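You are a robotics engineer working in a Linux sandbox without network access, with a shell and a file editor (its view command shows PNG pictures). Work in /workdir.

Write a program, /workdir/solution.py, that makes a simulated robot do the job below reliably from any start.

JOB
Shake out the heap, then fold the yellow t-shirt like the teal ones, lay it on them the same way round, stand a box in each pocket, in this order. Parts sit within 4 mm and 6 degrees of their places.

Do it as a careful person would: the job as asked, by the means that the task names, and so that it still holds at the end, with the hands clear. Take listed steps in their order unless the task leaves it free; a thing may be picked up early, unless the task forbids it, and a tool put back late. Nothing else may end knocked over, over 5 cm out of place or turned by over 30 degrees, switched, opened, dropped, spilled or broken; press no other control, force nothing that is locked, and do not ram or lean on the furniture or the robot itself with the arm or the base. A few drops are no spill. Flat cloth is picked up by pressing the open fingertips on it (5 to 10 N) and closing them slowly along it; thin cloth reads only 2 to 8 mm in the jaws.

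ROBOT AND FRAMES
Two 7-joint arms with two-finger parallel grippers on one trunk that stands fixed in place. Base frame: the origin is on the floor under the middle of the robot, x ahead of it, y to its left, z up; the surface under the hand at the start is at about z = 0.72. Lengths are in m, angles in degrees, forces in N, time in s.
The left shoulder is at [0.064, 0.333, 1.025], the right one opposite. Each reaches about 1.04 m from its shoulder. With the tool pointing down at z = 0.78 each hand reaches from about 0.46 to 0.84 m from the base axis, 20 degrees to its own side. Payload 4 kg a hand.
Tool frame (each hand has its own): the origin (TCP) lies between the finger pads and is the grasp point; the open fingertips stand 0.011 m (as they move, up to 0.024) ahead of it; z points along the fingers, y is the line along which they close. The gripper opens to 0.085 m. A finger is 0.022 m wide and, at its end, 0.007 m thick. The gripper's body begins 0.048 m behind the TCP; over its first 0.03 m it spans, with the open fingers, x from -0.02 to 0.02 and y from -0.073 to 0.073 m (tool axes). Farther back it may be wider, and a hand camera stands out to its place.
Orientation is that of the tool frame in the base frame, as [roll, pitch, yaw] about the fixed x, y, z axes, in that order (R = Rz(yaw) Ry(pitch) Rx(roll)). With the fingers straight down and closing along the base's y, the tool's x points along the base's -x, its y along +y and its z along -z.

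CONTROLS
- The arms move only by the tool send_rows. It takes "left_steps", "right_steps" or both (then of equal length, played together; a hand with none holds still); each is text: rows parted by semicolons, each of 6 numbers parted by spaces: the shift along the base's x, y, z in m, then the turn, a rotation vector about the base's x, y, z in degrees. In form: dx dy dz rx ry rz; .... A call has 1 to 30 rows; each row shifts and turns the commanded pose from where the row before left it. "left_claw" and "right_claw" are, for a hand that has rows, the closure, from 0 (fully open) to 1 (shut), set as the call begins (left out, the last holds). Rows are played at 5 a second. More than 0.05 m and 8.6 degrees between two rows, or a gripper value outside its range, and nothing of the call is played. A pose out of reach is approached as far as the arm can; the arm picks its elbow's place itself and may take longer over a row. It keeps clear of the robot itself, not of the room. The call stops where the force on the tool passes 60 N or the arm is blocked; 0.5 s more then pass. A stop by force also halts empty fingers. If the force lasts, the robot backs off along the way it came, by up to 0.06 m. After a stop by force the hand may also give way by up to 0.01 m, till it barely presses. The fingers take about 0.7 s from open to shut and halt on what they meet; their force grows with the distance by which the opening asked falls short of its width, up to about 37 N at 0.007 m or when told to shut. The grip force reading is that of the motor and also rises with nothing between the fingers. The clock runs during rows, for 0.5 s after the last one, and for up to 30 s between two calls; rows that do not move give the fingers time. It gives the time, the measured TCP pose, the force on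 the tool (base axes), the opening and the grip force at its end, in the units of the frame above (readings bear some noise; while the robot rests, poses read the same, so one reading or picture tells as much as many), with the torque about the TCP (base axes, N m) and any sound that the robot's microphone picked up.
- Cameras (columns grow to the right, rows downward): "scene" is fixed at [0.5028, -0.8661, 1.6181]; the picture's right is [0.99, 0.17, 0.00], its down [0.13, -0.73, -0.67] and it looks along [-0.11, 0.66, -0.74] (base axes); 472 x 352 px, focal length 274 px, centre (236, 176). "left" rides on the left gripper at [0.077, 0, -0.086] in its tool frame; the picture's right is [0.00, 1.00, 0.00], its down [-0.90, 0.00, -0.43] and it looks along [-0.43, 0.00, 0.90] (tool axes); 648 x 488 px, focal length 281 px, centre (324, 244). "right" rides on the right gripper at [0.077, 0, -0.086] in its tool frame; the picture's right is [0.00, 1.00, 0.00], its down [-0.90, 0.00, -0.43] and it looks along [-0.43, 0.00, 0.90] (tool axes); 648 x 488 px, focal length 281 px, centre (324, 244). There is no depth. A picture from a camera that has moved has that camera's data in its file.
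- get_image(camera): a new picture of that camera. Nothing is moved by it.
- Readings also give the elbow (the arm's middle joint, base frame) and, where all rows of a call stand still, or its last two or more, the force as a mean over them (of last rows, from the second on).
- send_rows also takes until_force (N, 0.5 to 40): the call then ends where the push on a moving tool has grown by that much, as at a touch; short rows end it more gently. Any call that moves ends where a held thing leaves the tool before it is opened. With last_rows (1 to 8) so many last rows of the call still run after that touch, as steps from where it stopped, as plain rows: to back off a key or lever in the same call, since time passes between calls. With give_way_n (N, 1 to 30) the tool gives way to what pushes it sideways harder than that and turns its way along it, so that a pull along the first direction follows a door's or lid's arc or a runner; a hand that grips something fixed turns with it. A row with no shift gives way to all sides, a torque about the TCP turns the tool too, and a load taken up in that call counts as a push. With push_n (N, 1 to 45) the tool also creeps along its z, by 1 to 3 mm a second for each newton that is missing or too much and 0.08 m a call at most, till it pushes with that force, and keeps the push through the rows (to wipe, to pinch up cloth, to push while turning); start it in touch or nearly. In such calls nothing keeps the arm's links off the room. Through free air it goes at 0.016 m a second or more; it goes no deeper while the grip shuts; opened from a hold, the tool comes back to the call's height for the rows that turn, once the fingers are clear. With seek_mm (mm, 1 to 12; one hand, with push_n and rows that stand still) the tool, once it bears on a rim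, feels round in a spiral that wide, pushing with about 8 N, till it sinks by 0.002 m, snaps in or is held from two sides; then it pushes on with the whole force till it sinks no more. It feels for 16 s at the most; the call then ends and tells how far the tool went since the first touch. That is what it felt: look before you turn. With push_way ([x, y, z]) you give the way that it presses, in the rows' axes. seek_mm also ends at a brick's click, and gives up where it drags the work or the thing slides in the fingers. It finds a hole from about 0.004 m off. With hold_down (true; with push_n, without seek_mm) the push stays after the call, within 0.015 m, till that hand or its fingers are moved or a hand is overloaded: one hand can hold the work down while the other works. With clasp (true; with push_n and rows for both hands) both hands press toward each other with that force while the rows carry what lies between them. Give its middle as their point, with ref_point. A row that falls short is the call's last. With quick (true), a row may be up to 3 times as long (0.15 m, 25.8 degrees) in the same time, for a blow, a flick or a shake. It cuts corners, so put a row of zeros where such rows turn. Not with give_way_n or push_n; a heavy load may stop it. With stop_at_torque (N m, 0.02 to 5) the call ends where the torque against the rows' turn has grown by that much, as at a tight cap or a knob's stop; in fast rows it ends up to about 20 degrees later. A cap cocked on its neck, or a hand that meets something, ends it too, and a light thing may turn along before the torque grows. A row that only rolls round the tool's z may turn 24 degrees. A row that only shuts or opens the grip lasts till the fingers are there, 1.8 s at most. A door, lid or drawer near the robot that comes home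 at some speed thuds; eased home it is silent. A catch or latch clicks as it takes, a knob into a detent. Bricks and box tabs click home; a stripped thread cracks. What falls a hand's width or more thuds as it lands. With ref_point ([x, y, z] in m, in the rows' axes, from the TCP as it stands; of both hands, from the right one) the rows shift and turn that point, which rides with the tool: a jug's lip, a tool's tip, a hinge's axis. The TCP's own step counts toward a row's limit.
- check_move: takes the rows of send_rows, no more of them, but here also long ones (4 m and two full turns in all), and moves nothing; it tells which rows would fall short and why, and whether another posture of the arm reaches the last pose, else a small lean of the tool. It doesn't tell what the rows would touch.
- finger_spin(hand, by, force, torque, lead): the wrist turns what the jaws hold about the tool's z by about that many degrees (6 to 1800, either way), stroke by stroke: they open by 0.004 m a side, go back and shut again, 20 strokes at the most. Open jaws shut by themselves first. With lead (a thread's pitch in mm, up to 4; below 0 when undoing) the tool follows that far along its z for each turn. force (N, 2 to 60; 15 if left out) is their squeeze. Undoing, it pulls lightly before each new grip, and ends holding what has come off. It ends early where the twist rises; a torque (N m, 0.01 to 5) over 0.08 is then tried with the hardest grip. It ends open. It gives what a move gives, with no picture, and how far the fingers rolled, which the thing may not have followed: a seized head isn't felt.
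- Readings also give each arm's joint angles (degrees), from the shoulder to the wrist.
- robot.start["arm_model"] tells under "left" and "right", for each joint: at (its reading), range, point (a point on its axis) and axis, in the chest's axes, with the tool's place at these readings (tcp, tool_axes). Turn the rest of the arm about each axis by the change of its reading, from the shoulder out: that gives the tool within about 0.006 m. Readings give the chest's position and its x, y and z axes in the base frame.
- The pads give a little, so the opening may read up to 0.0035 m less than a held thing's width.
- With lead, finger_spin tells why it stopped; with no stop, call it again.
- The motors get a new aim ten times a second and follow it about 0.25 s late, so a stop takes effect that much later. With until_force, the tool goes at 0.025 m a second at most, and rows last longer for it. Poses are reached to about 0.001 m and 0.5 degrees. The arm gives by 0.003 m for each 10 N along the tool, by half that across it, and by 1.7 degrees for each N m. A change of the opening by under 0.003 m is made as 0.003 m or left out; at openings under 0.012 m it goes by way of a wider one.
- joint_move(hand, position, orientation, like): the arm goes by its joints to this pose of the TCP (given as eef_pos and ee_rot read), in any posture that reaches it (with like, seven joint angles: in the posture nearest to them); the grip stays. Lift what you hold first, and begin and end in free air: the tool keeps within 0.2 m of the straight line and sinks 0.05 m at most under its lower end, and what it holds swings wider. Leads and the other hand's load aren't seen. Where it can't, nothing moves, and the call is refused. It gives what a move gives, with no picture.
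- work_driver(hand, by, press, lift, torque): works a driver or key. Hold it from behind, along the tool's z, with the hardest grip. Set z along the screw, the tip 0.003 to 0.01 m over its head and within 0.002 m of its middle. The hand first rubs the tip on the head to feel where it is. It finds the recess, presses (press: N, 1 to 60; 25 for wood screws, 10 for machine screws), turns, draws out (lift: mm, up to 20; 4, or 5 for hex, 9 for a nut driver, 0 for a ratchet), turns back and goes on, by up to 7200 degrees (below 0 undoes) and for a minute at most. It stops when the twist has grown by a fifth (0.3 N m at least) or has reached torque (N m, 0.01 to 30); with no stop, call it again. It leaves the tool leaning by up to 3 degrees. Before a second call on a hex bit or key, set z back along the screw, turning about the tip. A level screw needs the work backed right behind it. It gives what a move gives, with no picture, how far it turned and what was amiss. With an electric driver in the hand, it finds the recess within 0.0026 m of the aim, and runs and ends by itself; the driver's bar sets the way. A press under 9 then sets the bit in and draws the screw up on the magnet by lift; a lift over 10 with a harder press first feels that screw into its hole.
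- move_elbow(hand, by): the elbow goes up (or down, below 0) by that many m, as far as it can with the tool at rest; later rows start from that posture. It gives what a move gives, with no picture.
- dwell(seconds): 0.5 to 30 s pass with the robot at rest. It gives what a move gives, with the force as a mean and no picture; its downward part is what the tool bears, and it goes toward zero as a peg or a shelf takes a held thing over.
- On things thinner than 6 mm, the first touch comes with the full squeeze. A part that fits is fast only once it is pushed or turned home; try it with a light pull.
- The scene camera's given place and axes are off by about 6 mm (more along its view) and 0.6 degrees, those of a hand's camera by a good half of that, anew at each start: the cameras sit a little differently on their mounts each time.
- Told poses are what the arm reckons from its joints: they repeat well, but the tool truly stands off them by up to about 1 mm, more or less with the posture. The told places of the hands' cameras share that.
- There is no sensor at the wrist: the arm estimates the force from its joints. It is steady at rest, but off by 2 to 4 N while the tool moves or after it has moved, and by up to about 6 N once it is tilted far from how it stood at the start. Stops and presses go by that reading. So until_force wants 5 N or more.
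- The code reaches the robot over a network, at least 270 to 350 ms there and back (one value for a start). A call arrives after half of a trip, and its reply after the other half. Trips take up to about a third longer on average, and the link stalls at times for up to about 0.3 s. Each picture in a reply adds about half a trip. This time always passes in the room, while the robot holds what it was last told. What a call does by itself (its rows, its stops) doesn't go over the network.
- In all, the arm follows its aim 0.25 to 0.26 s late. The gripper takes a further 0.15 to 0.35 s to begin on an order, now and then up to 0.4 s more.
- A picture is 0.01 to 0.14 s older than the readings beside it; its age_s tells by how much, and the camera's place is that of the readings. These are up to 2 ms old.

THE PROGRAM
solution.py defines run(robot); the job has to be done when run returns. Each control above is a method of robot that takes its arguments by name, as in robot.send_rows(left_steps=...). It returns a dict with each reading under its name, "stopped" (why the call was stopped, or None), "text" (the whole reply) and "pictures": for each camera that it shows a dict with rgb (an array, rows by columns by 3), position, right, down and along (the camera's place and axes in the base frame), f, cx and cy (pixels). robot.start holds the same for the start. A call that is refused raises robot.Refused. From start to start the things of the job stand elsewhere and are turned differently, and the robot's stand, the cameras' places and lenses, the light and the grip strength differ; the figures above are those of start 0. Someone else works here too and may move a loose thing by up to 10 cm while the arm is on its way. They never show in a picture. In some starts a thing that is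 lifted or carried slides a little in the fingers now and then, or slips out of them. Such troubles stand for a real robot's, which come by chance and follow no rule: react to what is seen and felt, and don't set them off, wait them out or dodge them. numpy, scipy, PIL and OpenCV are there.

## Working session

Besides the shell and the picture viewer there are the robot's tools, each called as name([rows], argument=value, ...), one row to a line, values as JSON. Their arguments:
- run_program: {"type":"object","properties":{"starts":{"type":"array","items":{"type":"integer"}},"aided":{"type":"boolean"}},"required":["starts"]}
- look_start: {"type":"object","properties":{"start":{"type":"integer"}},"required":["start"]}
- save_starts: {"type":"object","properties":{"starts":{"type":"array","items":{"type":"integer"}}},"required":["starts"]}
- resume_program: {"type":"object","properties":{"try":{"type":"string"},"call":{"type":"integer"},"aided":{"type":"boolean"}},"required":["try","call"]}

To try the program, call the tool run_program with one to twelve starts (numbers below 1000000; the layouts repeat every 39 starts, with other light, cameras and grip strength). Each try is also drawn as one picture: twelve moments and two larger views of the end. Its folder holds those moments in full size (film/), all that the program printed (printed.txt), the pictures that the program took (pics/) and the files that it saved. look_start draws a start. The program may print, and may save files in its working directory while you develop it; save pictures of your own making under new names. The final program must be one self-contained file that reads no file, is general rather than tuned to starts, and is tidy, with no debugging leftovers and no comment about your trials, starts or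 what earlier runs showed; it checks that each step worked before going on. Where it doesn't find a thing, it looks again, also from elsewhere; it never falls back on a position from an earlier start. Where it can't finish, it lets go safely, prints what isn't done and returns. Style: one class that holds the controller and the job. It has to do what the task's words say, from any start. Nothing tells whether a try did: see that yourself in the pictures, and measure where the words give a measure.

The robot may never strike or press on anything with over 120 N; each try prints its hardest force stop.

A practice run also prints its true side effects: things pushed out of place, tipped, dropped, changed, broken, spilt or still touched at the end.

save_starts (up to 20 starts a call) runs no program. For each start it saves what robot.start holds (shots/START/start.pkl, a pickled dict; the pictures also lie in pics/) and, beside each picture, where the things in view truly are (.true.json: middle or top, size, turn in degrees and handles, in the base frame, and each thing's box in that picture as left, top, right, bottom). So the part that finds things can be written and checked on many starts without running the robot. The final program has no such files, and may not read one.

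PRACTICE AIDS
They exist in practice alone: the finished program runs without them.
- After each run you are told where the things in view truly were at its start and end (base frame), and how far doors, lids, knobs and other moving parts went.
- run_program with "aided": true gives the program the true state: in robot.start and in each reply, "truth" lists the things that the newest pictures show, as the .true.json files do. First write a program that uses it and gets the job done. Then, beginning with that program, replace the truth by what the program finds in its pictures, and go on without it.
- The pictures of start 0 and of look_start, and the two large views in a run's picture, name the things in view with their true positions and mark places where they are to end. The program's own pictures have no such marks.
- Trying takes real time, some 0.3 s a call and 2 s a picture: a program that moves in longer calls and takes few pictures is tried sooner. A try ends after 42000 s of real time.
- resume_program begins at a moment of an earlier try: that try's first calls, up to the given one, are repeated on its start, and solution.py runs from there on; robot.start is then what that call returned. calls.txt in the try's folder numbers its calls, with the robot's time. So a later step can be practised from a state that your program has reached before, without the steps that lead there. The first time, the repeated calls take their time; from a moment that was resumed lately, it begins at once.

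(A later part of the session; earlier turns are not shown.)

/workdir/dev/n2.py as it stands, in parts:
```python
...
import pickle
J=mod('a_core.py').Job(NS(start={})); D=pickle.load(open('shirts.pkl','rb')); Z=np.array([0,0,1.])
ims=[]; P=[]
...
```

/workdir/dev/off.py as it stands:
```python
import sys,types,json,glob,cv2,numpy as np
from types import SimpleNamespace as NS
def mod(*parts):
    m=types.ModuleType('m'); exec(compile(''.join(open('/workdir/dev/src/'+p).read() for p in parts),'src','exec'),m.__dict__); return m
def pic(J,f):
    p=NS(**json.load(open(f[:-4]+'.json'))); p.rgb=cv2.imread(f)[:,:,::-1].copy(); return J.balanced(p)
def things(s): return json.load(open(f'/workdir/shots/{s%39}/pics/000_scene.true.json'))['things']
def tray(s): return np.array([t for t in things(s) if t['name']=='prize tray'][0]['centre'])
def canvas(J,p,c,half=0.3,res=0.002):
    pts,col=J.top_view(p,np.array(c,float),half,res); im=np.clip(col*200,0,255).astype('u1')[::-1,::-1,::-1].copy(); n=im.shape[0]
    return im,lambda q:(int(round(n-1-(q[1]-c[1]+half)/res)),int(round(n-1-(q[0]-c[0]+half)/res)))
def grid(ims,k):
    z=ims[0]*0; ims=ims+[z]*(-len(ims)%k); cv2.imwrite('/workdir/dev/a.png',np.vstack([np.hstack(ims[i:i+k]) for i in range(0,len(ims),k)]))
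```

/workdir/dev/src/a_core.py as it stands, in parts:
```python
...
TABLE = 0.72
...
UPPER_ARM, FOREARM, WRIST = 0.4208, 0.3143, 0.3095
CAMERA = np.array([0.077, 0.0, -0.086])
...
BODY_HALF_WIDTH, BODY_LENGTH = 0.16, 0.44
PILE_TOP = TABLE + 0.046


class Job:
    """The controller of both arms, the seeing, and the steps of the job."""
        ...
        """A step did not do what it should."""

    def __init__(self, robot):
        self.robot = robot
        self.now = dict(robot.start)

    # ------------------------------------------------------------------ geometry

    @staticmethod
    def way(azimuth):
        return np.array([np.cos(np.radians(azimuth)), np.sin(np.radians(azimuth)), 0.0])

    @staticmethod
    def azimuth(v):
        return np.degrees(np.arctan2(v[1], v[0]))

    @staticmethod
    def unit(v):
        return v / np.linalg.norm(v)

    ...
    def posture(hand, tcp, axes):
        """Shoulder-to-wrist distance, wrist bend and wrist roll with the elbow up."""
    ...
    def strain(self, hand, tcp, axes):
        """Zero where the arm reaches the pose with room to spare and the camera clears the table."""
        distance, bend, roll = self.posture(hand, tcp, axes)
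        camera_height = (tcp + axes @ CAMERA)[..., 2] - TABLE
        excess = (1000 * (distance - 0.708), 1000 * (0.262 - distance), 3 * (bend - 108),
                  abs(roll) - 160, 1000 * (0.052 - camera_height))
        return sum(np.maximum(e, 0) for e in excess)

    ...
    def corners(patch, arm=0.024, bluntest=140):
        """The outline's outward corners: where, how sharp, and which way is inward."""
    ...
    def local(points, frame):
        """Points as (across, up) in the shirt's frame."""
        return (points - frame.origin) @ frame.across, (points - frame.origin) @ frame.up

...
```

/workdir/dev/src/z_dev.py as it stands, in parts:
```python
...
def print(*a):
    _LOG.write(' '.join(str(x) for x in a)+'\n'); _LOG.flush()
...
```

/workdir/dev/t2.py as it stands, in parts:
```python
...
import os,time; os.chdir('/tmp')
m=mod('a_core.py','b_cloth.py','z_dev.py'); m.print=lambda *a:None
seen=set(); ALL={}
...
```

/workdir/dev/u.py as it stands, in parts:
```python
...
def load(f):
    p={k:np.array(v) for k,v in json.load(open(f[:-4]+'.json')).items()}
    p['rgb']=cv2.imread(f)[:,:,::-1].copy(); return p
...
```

View /workdir/dev/a.png

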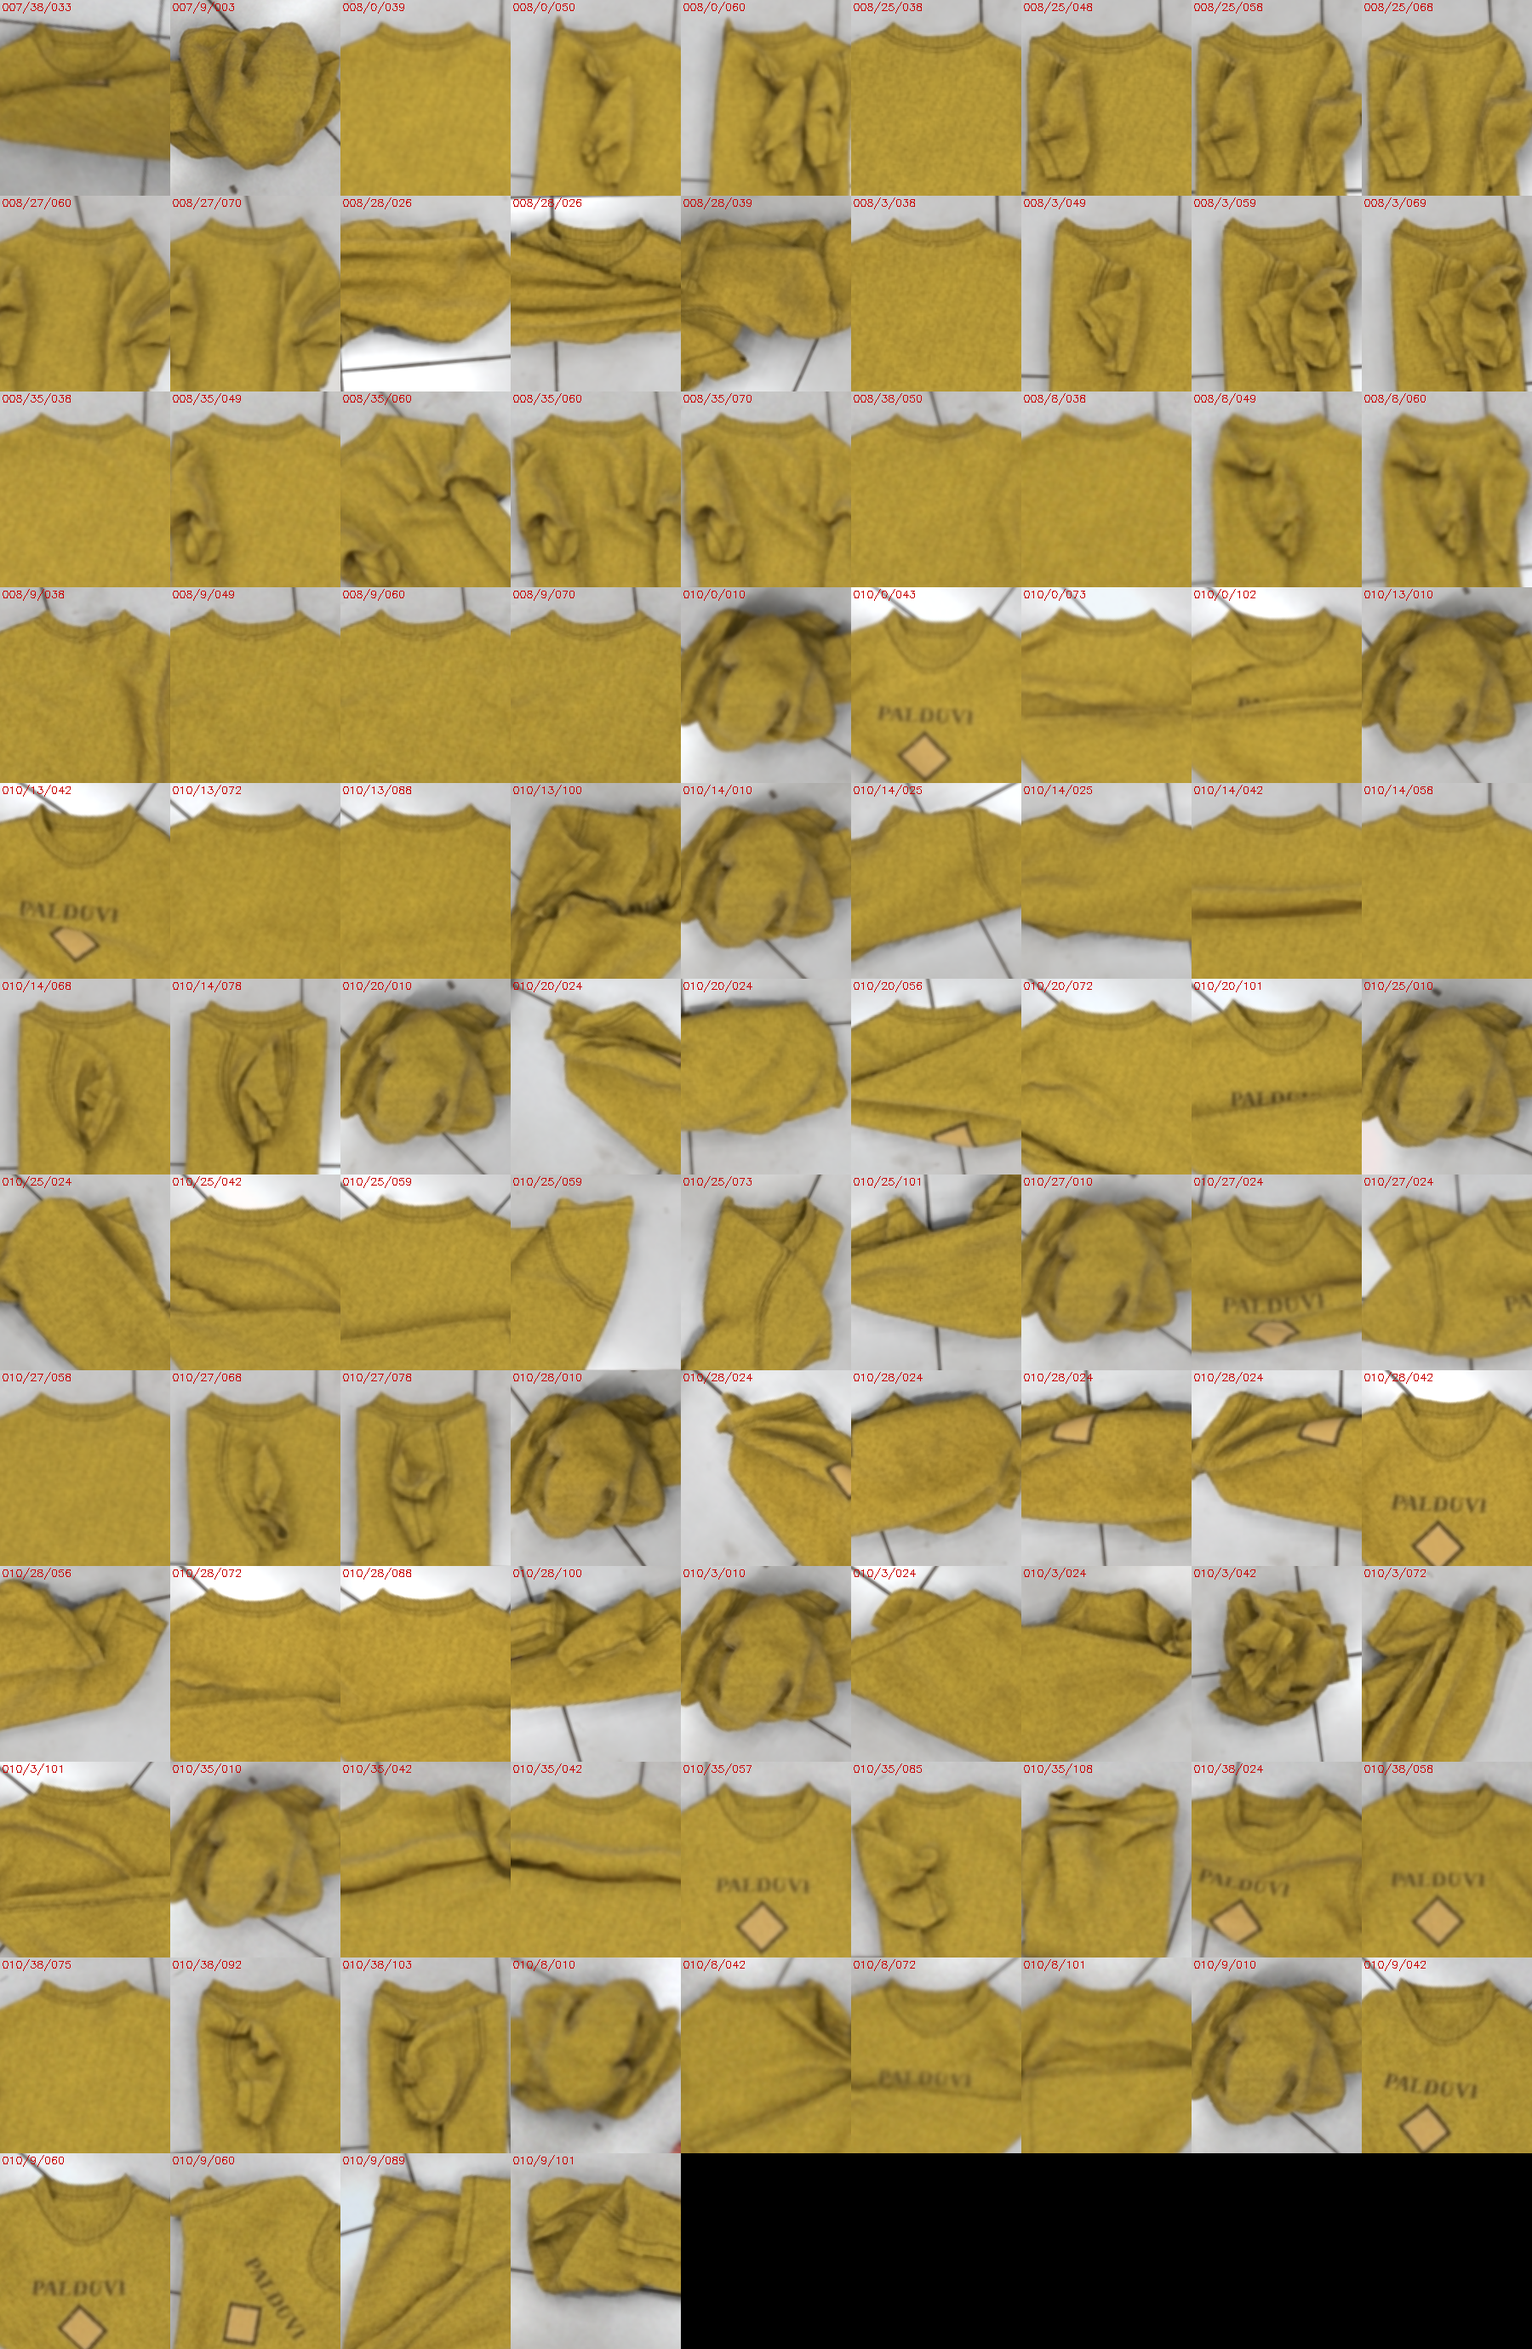

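```bash
cd /workdir/dev; for s in 13 35 38; do grep -n -B3 -A1 '!!' ../runs/010_start$s/log.txt | grep -v 'as much as was asked' | grep -i -B3 'force\|block' | cut -c1-210 | tail -5; echo; done; python3 - <<'E'
from off import *
for s in (35,):
    t=tray(s); print(t)
    for q in things(s):
        if 'carton' in q['name'] or 'crate' in q['name'] or 'reader' in q['name'] or 'teal' in q['name']:
            print({k:(np.round(np.array(v)-t*[1,1,0],3).tolist() if k in('centre','middle','top') and hasattr(v,'__len__') else v) for k,v in q.items() if k not in('box',)})
E
grep -n 'span\|state' ../runs/010_start35/log.txt | cut -c1-150
```

```text
53-#86 t=237 pinched | l [677, 285, 759, -81, -9, 12] F[0, 0, -2] gap 0.0042 | r [706, 153, 760, 99, -9, 30] F[-1, 0, 2] gap 0.0042
54-  #88 pic scene open 0.13 top 1.046 neck [0.583, 0.267, 0.962] own [[0.658, 0.124, 0.976], [0.582, 0.224, 1.027], [0.583, 0.216, 0.927], [0.57, 0.208, 0.907]]
55-  #90 pic scene open 0.24 top 1.035 neck [0.478, -0.11, 0.722] own [[0.367, -0.267, 0.977], [0.367, -0.24, 1.027], [0.45, -0.146, 0.744], [0.454, -0.171, 0.768]]
56:  #91 !! [] stopped in row 9 (right hand): the force on the tool passed its limit at 64 N (the readings are from after the stop) (hand on the other arm); the commanded pose is now the measured one
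57-FAILED a move was stopped: stopped in row 9 (right hand): the force on the tool passed its limit at 64 N (the readings are from after the stop) (hand on the other arm); the commanded pose is now the measured


[ 0.46  -0.28   0.733]
{'name': 'left full carton flap', 'centre': [0.074, -0.525, 1.122], 'handles': [[0.531, -0.787, 1.085]], 'moves': 'turns', 'axis': [-1.0, -0.08, 0.0], 'pivot': [0.535, -0.832, 1.17], 'now': 243.0, 'shut_open': [0.0, 190.0]}
{'name': 'near empty carton flap', 'centre': [0.319, 0.095, 1.004], 'handles': [[0.746, -0.17, 0.983]], 'moves': 'turns', 'axis': [0.03, -1.0, 0.0], 'pivot': [0.816, -0.168, 1.024], 'now': 212.0, 'shut_open': [0.0, 190.0]}
{'name': 'folded teal t-shirt', 'centre': [0.057, 0.002, 0.755], 'size': [0.189, 0.229, 0.021], 'yaw': -90.0, 'tilt': 0, 'foot_top_z': [0.745, 0.766]}
{'name': 'folded teal t-shirt', 'centre': [0.06, -0.002, 0.734], 'size': [0.189, 0.229, 0.021], 'yaw': -90.0, 'tilt': 0, 'foot_top_z': [0.722, 0.746]}
6:#7 t=23 state last=None area=0.028 
10:#17 t=55 state last=drag area=0.062 
14:#24 t=74 span 0.362 wider 0.054 | l [256, 362, 1143, -90, 0, 0] F[0, 0, -1] gap 0.0034 | r [257, -45, 1144, 90, 0, 0] F[-1, 2, 2] gap 0.0049
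17:#30 t=88 state last=tips area=0.126 miss=[0.008 0.01 ] rough=0.002 w=0.317 skew=0.00 cover=0.919 print=0.032
22:#36 t=104 span 0.277 wider 0.036 | l [286, 310, 1214, -90, 0, 0] F[0, -1, -1] gap 0.0034 | r [286, 6, 1214, 90, 0, 0] F[-1, 2, 0] gap 0.0034
25:#42 t=116 state last=hem area=0.135 miss=[0.005 0.013] rough=0.001 w=0.311 skew=0.03 cover=0.978 print=0.078
30:#48 t=136 span 0.271 wider 0.051 | l [707, 315, 1213, -90, 24, 0] F[0, -1, -1] gap 0.0030 | r [704, -3, 1215, 90, -33, 15] F[2, 1, 1] gap 0.0019
33:#54 t=150 state last=hem area=0.132 miss=[0.015 0.001] rough=0.002 w=0.305 skew=0.00 cover=0.981 print=0.000
```

```bash
cd /workdir/dev; ls ../runs/009_start5/pics | grep png | tr '\n' ' '; python3 - <<'E'
import cv2,glob,numpy as np
fs=sorted(glob.glob('../runs/009_start5/pics/*right.png'))
ims=[cv2.imread(f)[:330] for f in fs[1:7]]
for im,f in zip(ims,fs[1:]): cv2.putText(im,f[-13:],(5,15),0,0.5,(0,0,255),1)
ims+=[ims[0]*0]*(-len(ims)%3)
cv2.imwrite('a.png',np.vstack([np.hstack(ims[i:i+3]) for i in range(0,len(ims),3)]))
E
```

```text
000_left.png 000_right.png 000_scene.png 003_left.png 006_right.png 008_left.png 012_right.png 015_right.png 019_right.png 030_scene.png 038_scene.png 047_scene.png 055_scene.png 
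```

View /workdir/dev/a.png

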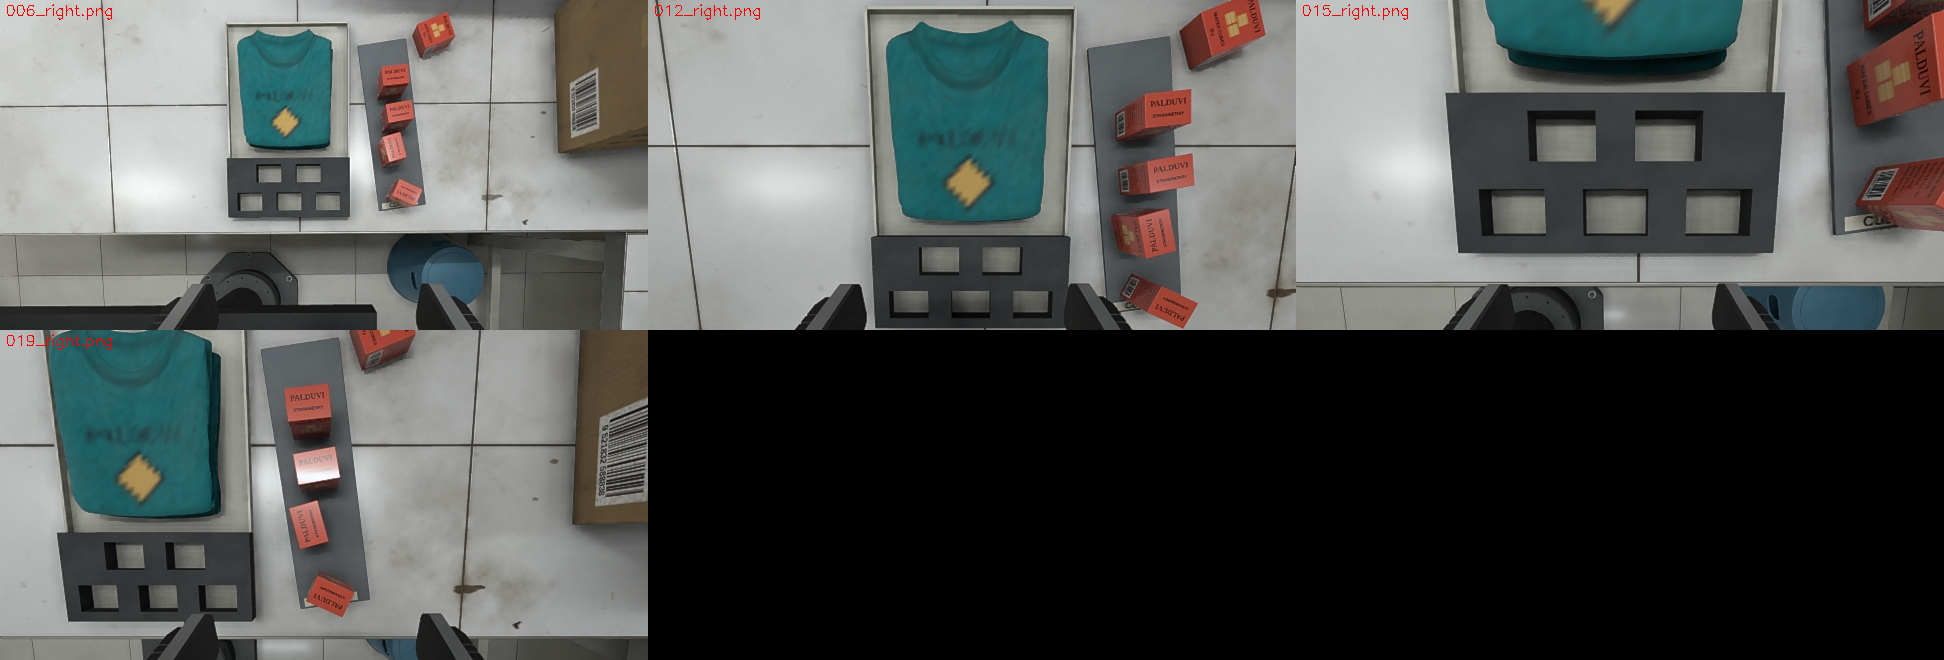

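```bash
cd /workdir/dev; cp -r src src_010; python3 - <<'E'
import re
a=open('src/a_core.py').read()
a=a.replace('''PILE_TOP = TABLE + 0.046
''','''NECK_LINE = np.array([(0, -0.011), (0.025, -0.009), (0.051, 0), (0.094, -0.024), (0.131, -0.04)])
PILE_TOP = TABLE + 0.046
''')
a=a.replace('''        self.now = dict(robot.start)
''','''        self.now = dict(robot.start)
        self.pile = None
''')
a=a.replace('''        """Zero where the arm reaches the pose with room to spare and the camera clears the table."""
        distance, bend, roll = self.posture(hand, tcp, axes)
        camera_height = (tcp + axes @ CAMERA)[..., 2] - TABLE
        excess = (1000 * (distance - 0.708), 1000 * (0.262 - distance), 3 * (bend - 108),
                  abs(roll) - 160, 1000 * (0.052 - camera_height))
''','''        """Zero where the arm reaches the pose with room to spare, clear of the table, of the
        robot's trunk and of the tall things that stand behind the tray."""
        distance, bend, roll = self.posture(hand, tcp, axes)
        camera, wrist = tcp + axes @ CAMERA, tcp - WRIST * axes[..., 2]
        excess = [1000 * (distance - 0.708), 1000 * (0.262 - distance), 3 * (bend - 108), abs(roll) - 160,
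                  1000 * (TABLE + 0.052 - camera[..., 2]), 1000 * (0.25 - wrist[..., 0])]
        if self.pile is not None:
            for point in (camera, wrist):
                excess.append(1000 * ((point - self.pile - [0.165, 0.3, 0.12]) * [1, -1, 1]).min(-1))
''')
a=a.replace('''    @staticmethod
    def fit_line(points):''','''    def find_neck(self, shirt):
        """The shirt's frame from its neckline, a hollow between two sloping shoulders, or None."""
        tips, count = self.corners(shirt, arm=0.016, bluntest=155), len(shirt.outline)
        necks = []
        for a, b in zip(tips, tips[1:] + tips[:1]):
            run = (b.index - a.index) % count
            if not 0.088 < np.linalg.norm(b.place - a.place) < 0.114 or run > 62:
                continue
            across = self.unit(b.place - a.place)
            neck = SimpleNamespace(origin=(a.place + b.place) / 2, across=across, up=np.cross(across, Z),
                                   line=shirt.outline[(a.index + np.arange(-70, run + 71)) % count])
            u, v = self.local(neck.line[50:-50], neck)
            misfit = v - np.interp(abs(u), *NECK_LINE.T)
            neck.rough = np.std(misfit - np.polyfit(u, misfit, 1)[0] * u)
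            necks.append(neck)
        return min((n for n in necks if n.rough < 0.003), key=lambda n: n.rough, default=None)

    @staticmethod
    def fit_line(points):''')
open('src/a_core.py','w').write(a)
E
cat > n3.py <<'E'
from off import *
import pickle
J=mod('a_core.py').Job(NS(start={})); D=pickle.load(open('shirts.pkl','rb'))
print('; '.join('%s a%d r%.1f'%(f[8:-9].replace('_start','/').replace('/pics',''),sh.area*1e3,n.rough*1e3) for f,sh in D for n in [J.find_neck(sh)] if n and '010_' in f))
E
python3 n3.py; cat t2.py fake.py | head -70
```

```text
010/0/043 a75 r1.4; 010/0/073 a88 r1.2; 010/0/102 a88 r2.0; 010/13/042 a76 r1.5; 010/13/072 a103 r0.8; 010/13/088 a101 r0.8; 010/14/042 a127 r1.0; 010/14/058 a134 r1.8; 010/14/068 a97 r2.4; 010/14/078 a65 r2.7; 010/20/072 a93 r1.3; 010/20/101 a93 r1.2; 010/25/042 a97 r1.3; 010/25/059 a105 r2.5; 010/27/024 a58 r2.1; 010/27/058 a136 r1.0; 010/27/068 a103 r1.5; 010/28/010 a29 r2.9; 010/28/042 a88 r2.0; 010/28/072 a95 r1.1; 010/28/088 a99 r1.0; 010/35/042 a125 r1.4; 010/35/057 a134 r1.1; 010/38/024 a59 r1.9; 010/38/058 a128 r1.9; 010/38/075 a135 r3.0; 010/8/042 a81 r2.4; 010/8/072 a88 r1.5; 010/8/101 a82 r2.4; 010/9/060 a90 r2.3
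from fake import *
import os,time; os.chdir('/tmp')
m=mod('a_core.py','b_cloth.py','z_dev.py'); m.print=lambda *a:None
seen=set(); ALL={}
for n in range(39):
    t=tray(n); key=tuple(t[:2].round(2))
    if key in seen: continue
    seen.add(key)
    for near,over,carry in ((0,1,1),(1,-1,1),(1,-1,2)):
        f=Fake(n); J=m.Dev(m.Spy(f)); f.J=J; J.v=dict(near=near,over=over,carry=carry); J.picture=lambda c:None
        J.pile_in=lambda *a:NS(centre=np.array([t[0]+0.057,t[1],0.766])); t0=time.time()
        J.survey(); y=[k for k in things(n) if k['name'].startswith('yellow')][0]; tip=np.array(y['own_corners'][2]); A=J.area
        def look(tag): f.tag='look'; J.go({'left':[J.view_pose('left',A,0.58)],'right':[J.parked('right')]}); f.tag=tag
        J.go({'left':[J.view_pose('left',J.at(y['centre'],0.72),0.58)],'right':[J.parked('right')]}); f.tag='drag'
        J.hang_and_drag(NS(place=tip,inward=J.unit(J.at(np.array(y['centre'])-tip,0))),-1 if near else 1); look('tips')
        J.lay_by_tips(NS(place=A+[0,0.25,0],inward=-m.Y),NS(place=A-[0,0.25,0],inward=m.Y)); look('hem')
        J.lay_by_hem(shape(J,[(0,0),(1,0),(1,1)],np.array([J.front+0.06,A[1],0.72]),m.X)[1],near)
        up=-m.X if near else m.X; o=A-0.22*up
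        sh,fr=shape(J,[(-.16,0),(.16,0),(.16,.26),(.2,.27),(.2,.35),(.05,.44),(-.05,.44),(-.2,.35),(-.2,.27),(-.16,.26)],o,up)
        for sd in(1,-1): look('side%d'%sd); J.fold_side(sh,fr,sd,0.086)
        sh,fr=shape(J,[(-.09,0),(.09,0),(.09,.42),(.05,.44),(-.05,.44),(-.09,.42)],o,up); look('half'); J.fold_half(sh,fr,over)
        a=0 if over>0 else 0.21
        sh,fr=shape(J,[(-.09,a),(.09,a),(.09,a+.23),(-.09,a+.23)],o,up); look('carry'); J.lay_on_pile(sh,fr,over)
        for b in f.bad:
            if b[3]>0.728 or b[3]<0.245 or b[4]>118: ALL.setdefault(b[:2],{}).setdefault((n,near,carry),b[2:])
for k,v in ALL.items(): print(k,len(v),list(v.items())[:2])
from off import *
import pickle
from scipy.spatial.transform import Rotation as Rot
class Fake:
    class Refused(Exception): pass
    def __init__(s,n): s.start={k:v for k,v in pickle.load(open(f'/workdir/shots/{n}/start.pkl','rb')).items() if k!='pictures'}; s.o=dict(s.start); s.o['stopped']=None; s.bad=[]; s.rows=0; s.tag=''
    def joint_move(s,hand,position,orientation,like):
        s.o[hand+'_eef_pos']=position; s.o[hand+'_ee_rot']=orientation; return dict(s.o)
    def get_image(s,camera): return {'pictures':{camera:None}}
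    def send_rows(s,**a):
        for h in('left','right'):
            if h+'_steps' not in a: continue
            R=Rot.from_euler('xyz',s.o[h+'_ee_rot'],degrees=True); p=np.array(s.o[h+'_eef_pos']); rows=np.array([[float(v) for v in r.split()] for r in a[h+'_steps'].split(';')])
            assert len(rows)<=30
            if 'until_force' in a: rows=rows[:2]
            for r in rows:
                k=3 if a.get('quick') else 1
                assert np.linalg.norm(r[:3])<=0.05*k and np.linalg.norm(r[3:])<=8.6*k,r
                p=p+r[:3]; R=Rot.from_rotvec(r[3:],degrees=True)*R
                d,b,ro=s.J.posture(h,p,R.as_matrix())
                if d>0.728 or d<0.245 or b>118 or abs(ro)>172: s.bad.append((s.tag,h,np.round(p,2).tolist(),round(float(d),3),int(b),int(ro)))
            s.o[h+'_eef_pos']=p; s.o[h+'_ee_rot']=R.as_euler('xyz',degrees=True)
            if h+'_claw' in a: s.o[h+'_finger_gap']=max(0.003,0.085*(1-a[h+'_claw']))
        s.rows+=len(rows); s.o['time']=s.rows*0.2
        return dict(s.o)
def shape(J,poly,o,up):
    ac=np.cross([0,0,1.],up); P=np.array([o+u*ac+v*up for u,v in poly]); out=J.resampled(np.vstack([np.linspace(a,b,60) for a,b in zip(P,np.roll(P,-1,0))]),0.002)
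    return NS(outline=out,points=out,centre=out.mean(0)),NS(origin=o,up=up,across=ac,ends=[o+0.16*ac,o-0.16*ac])
```

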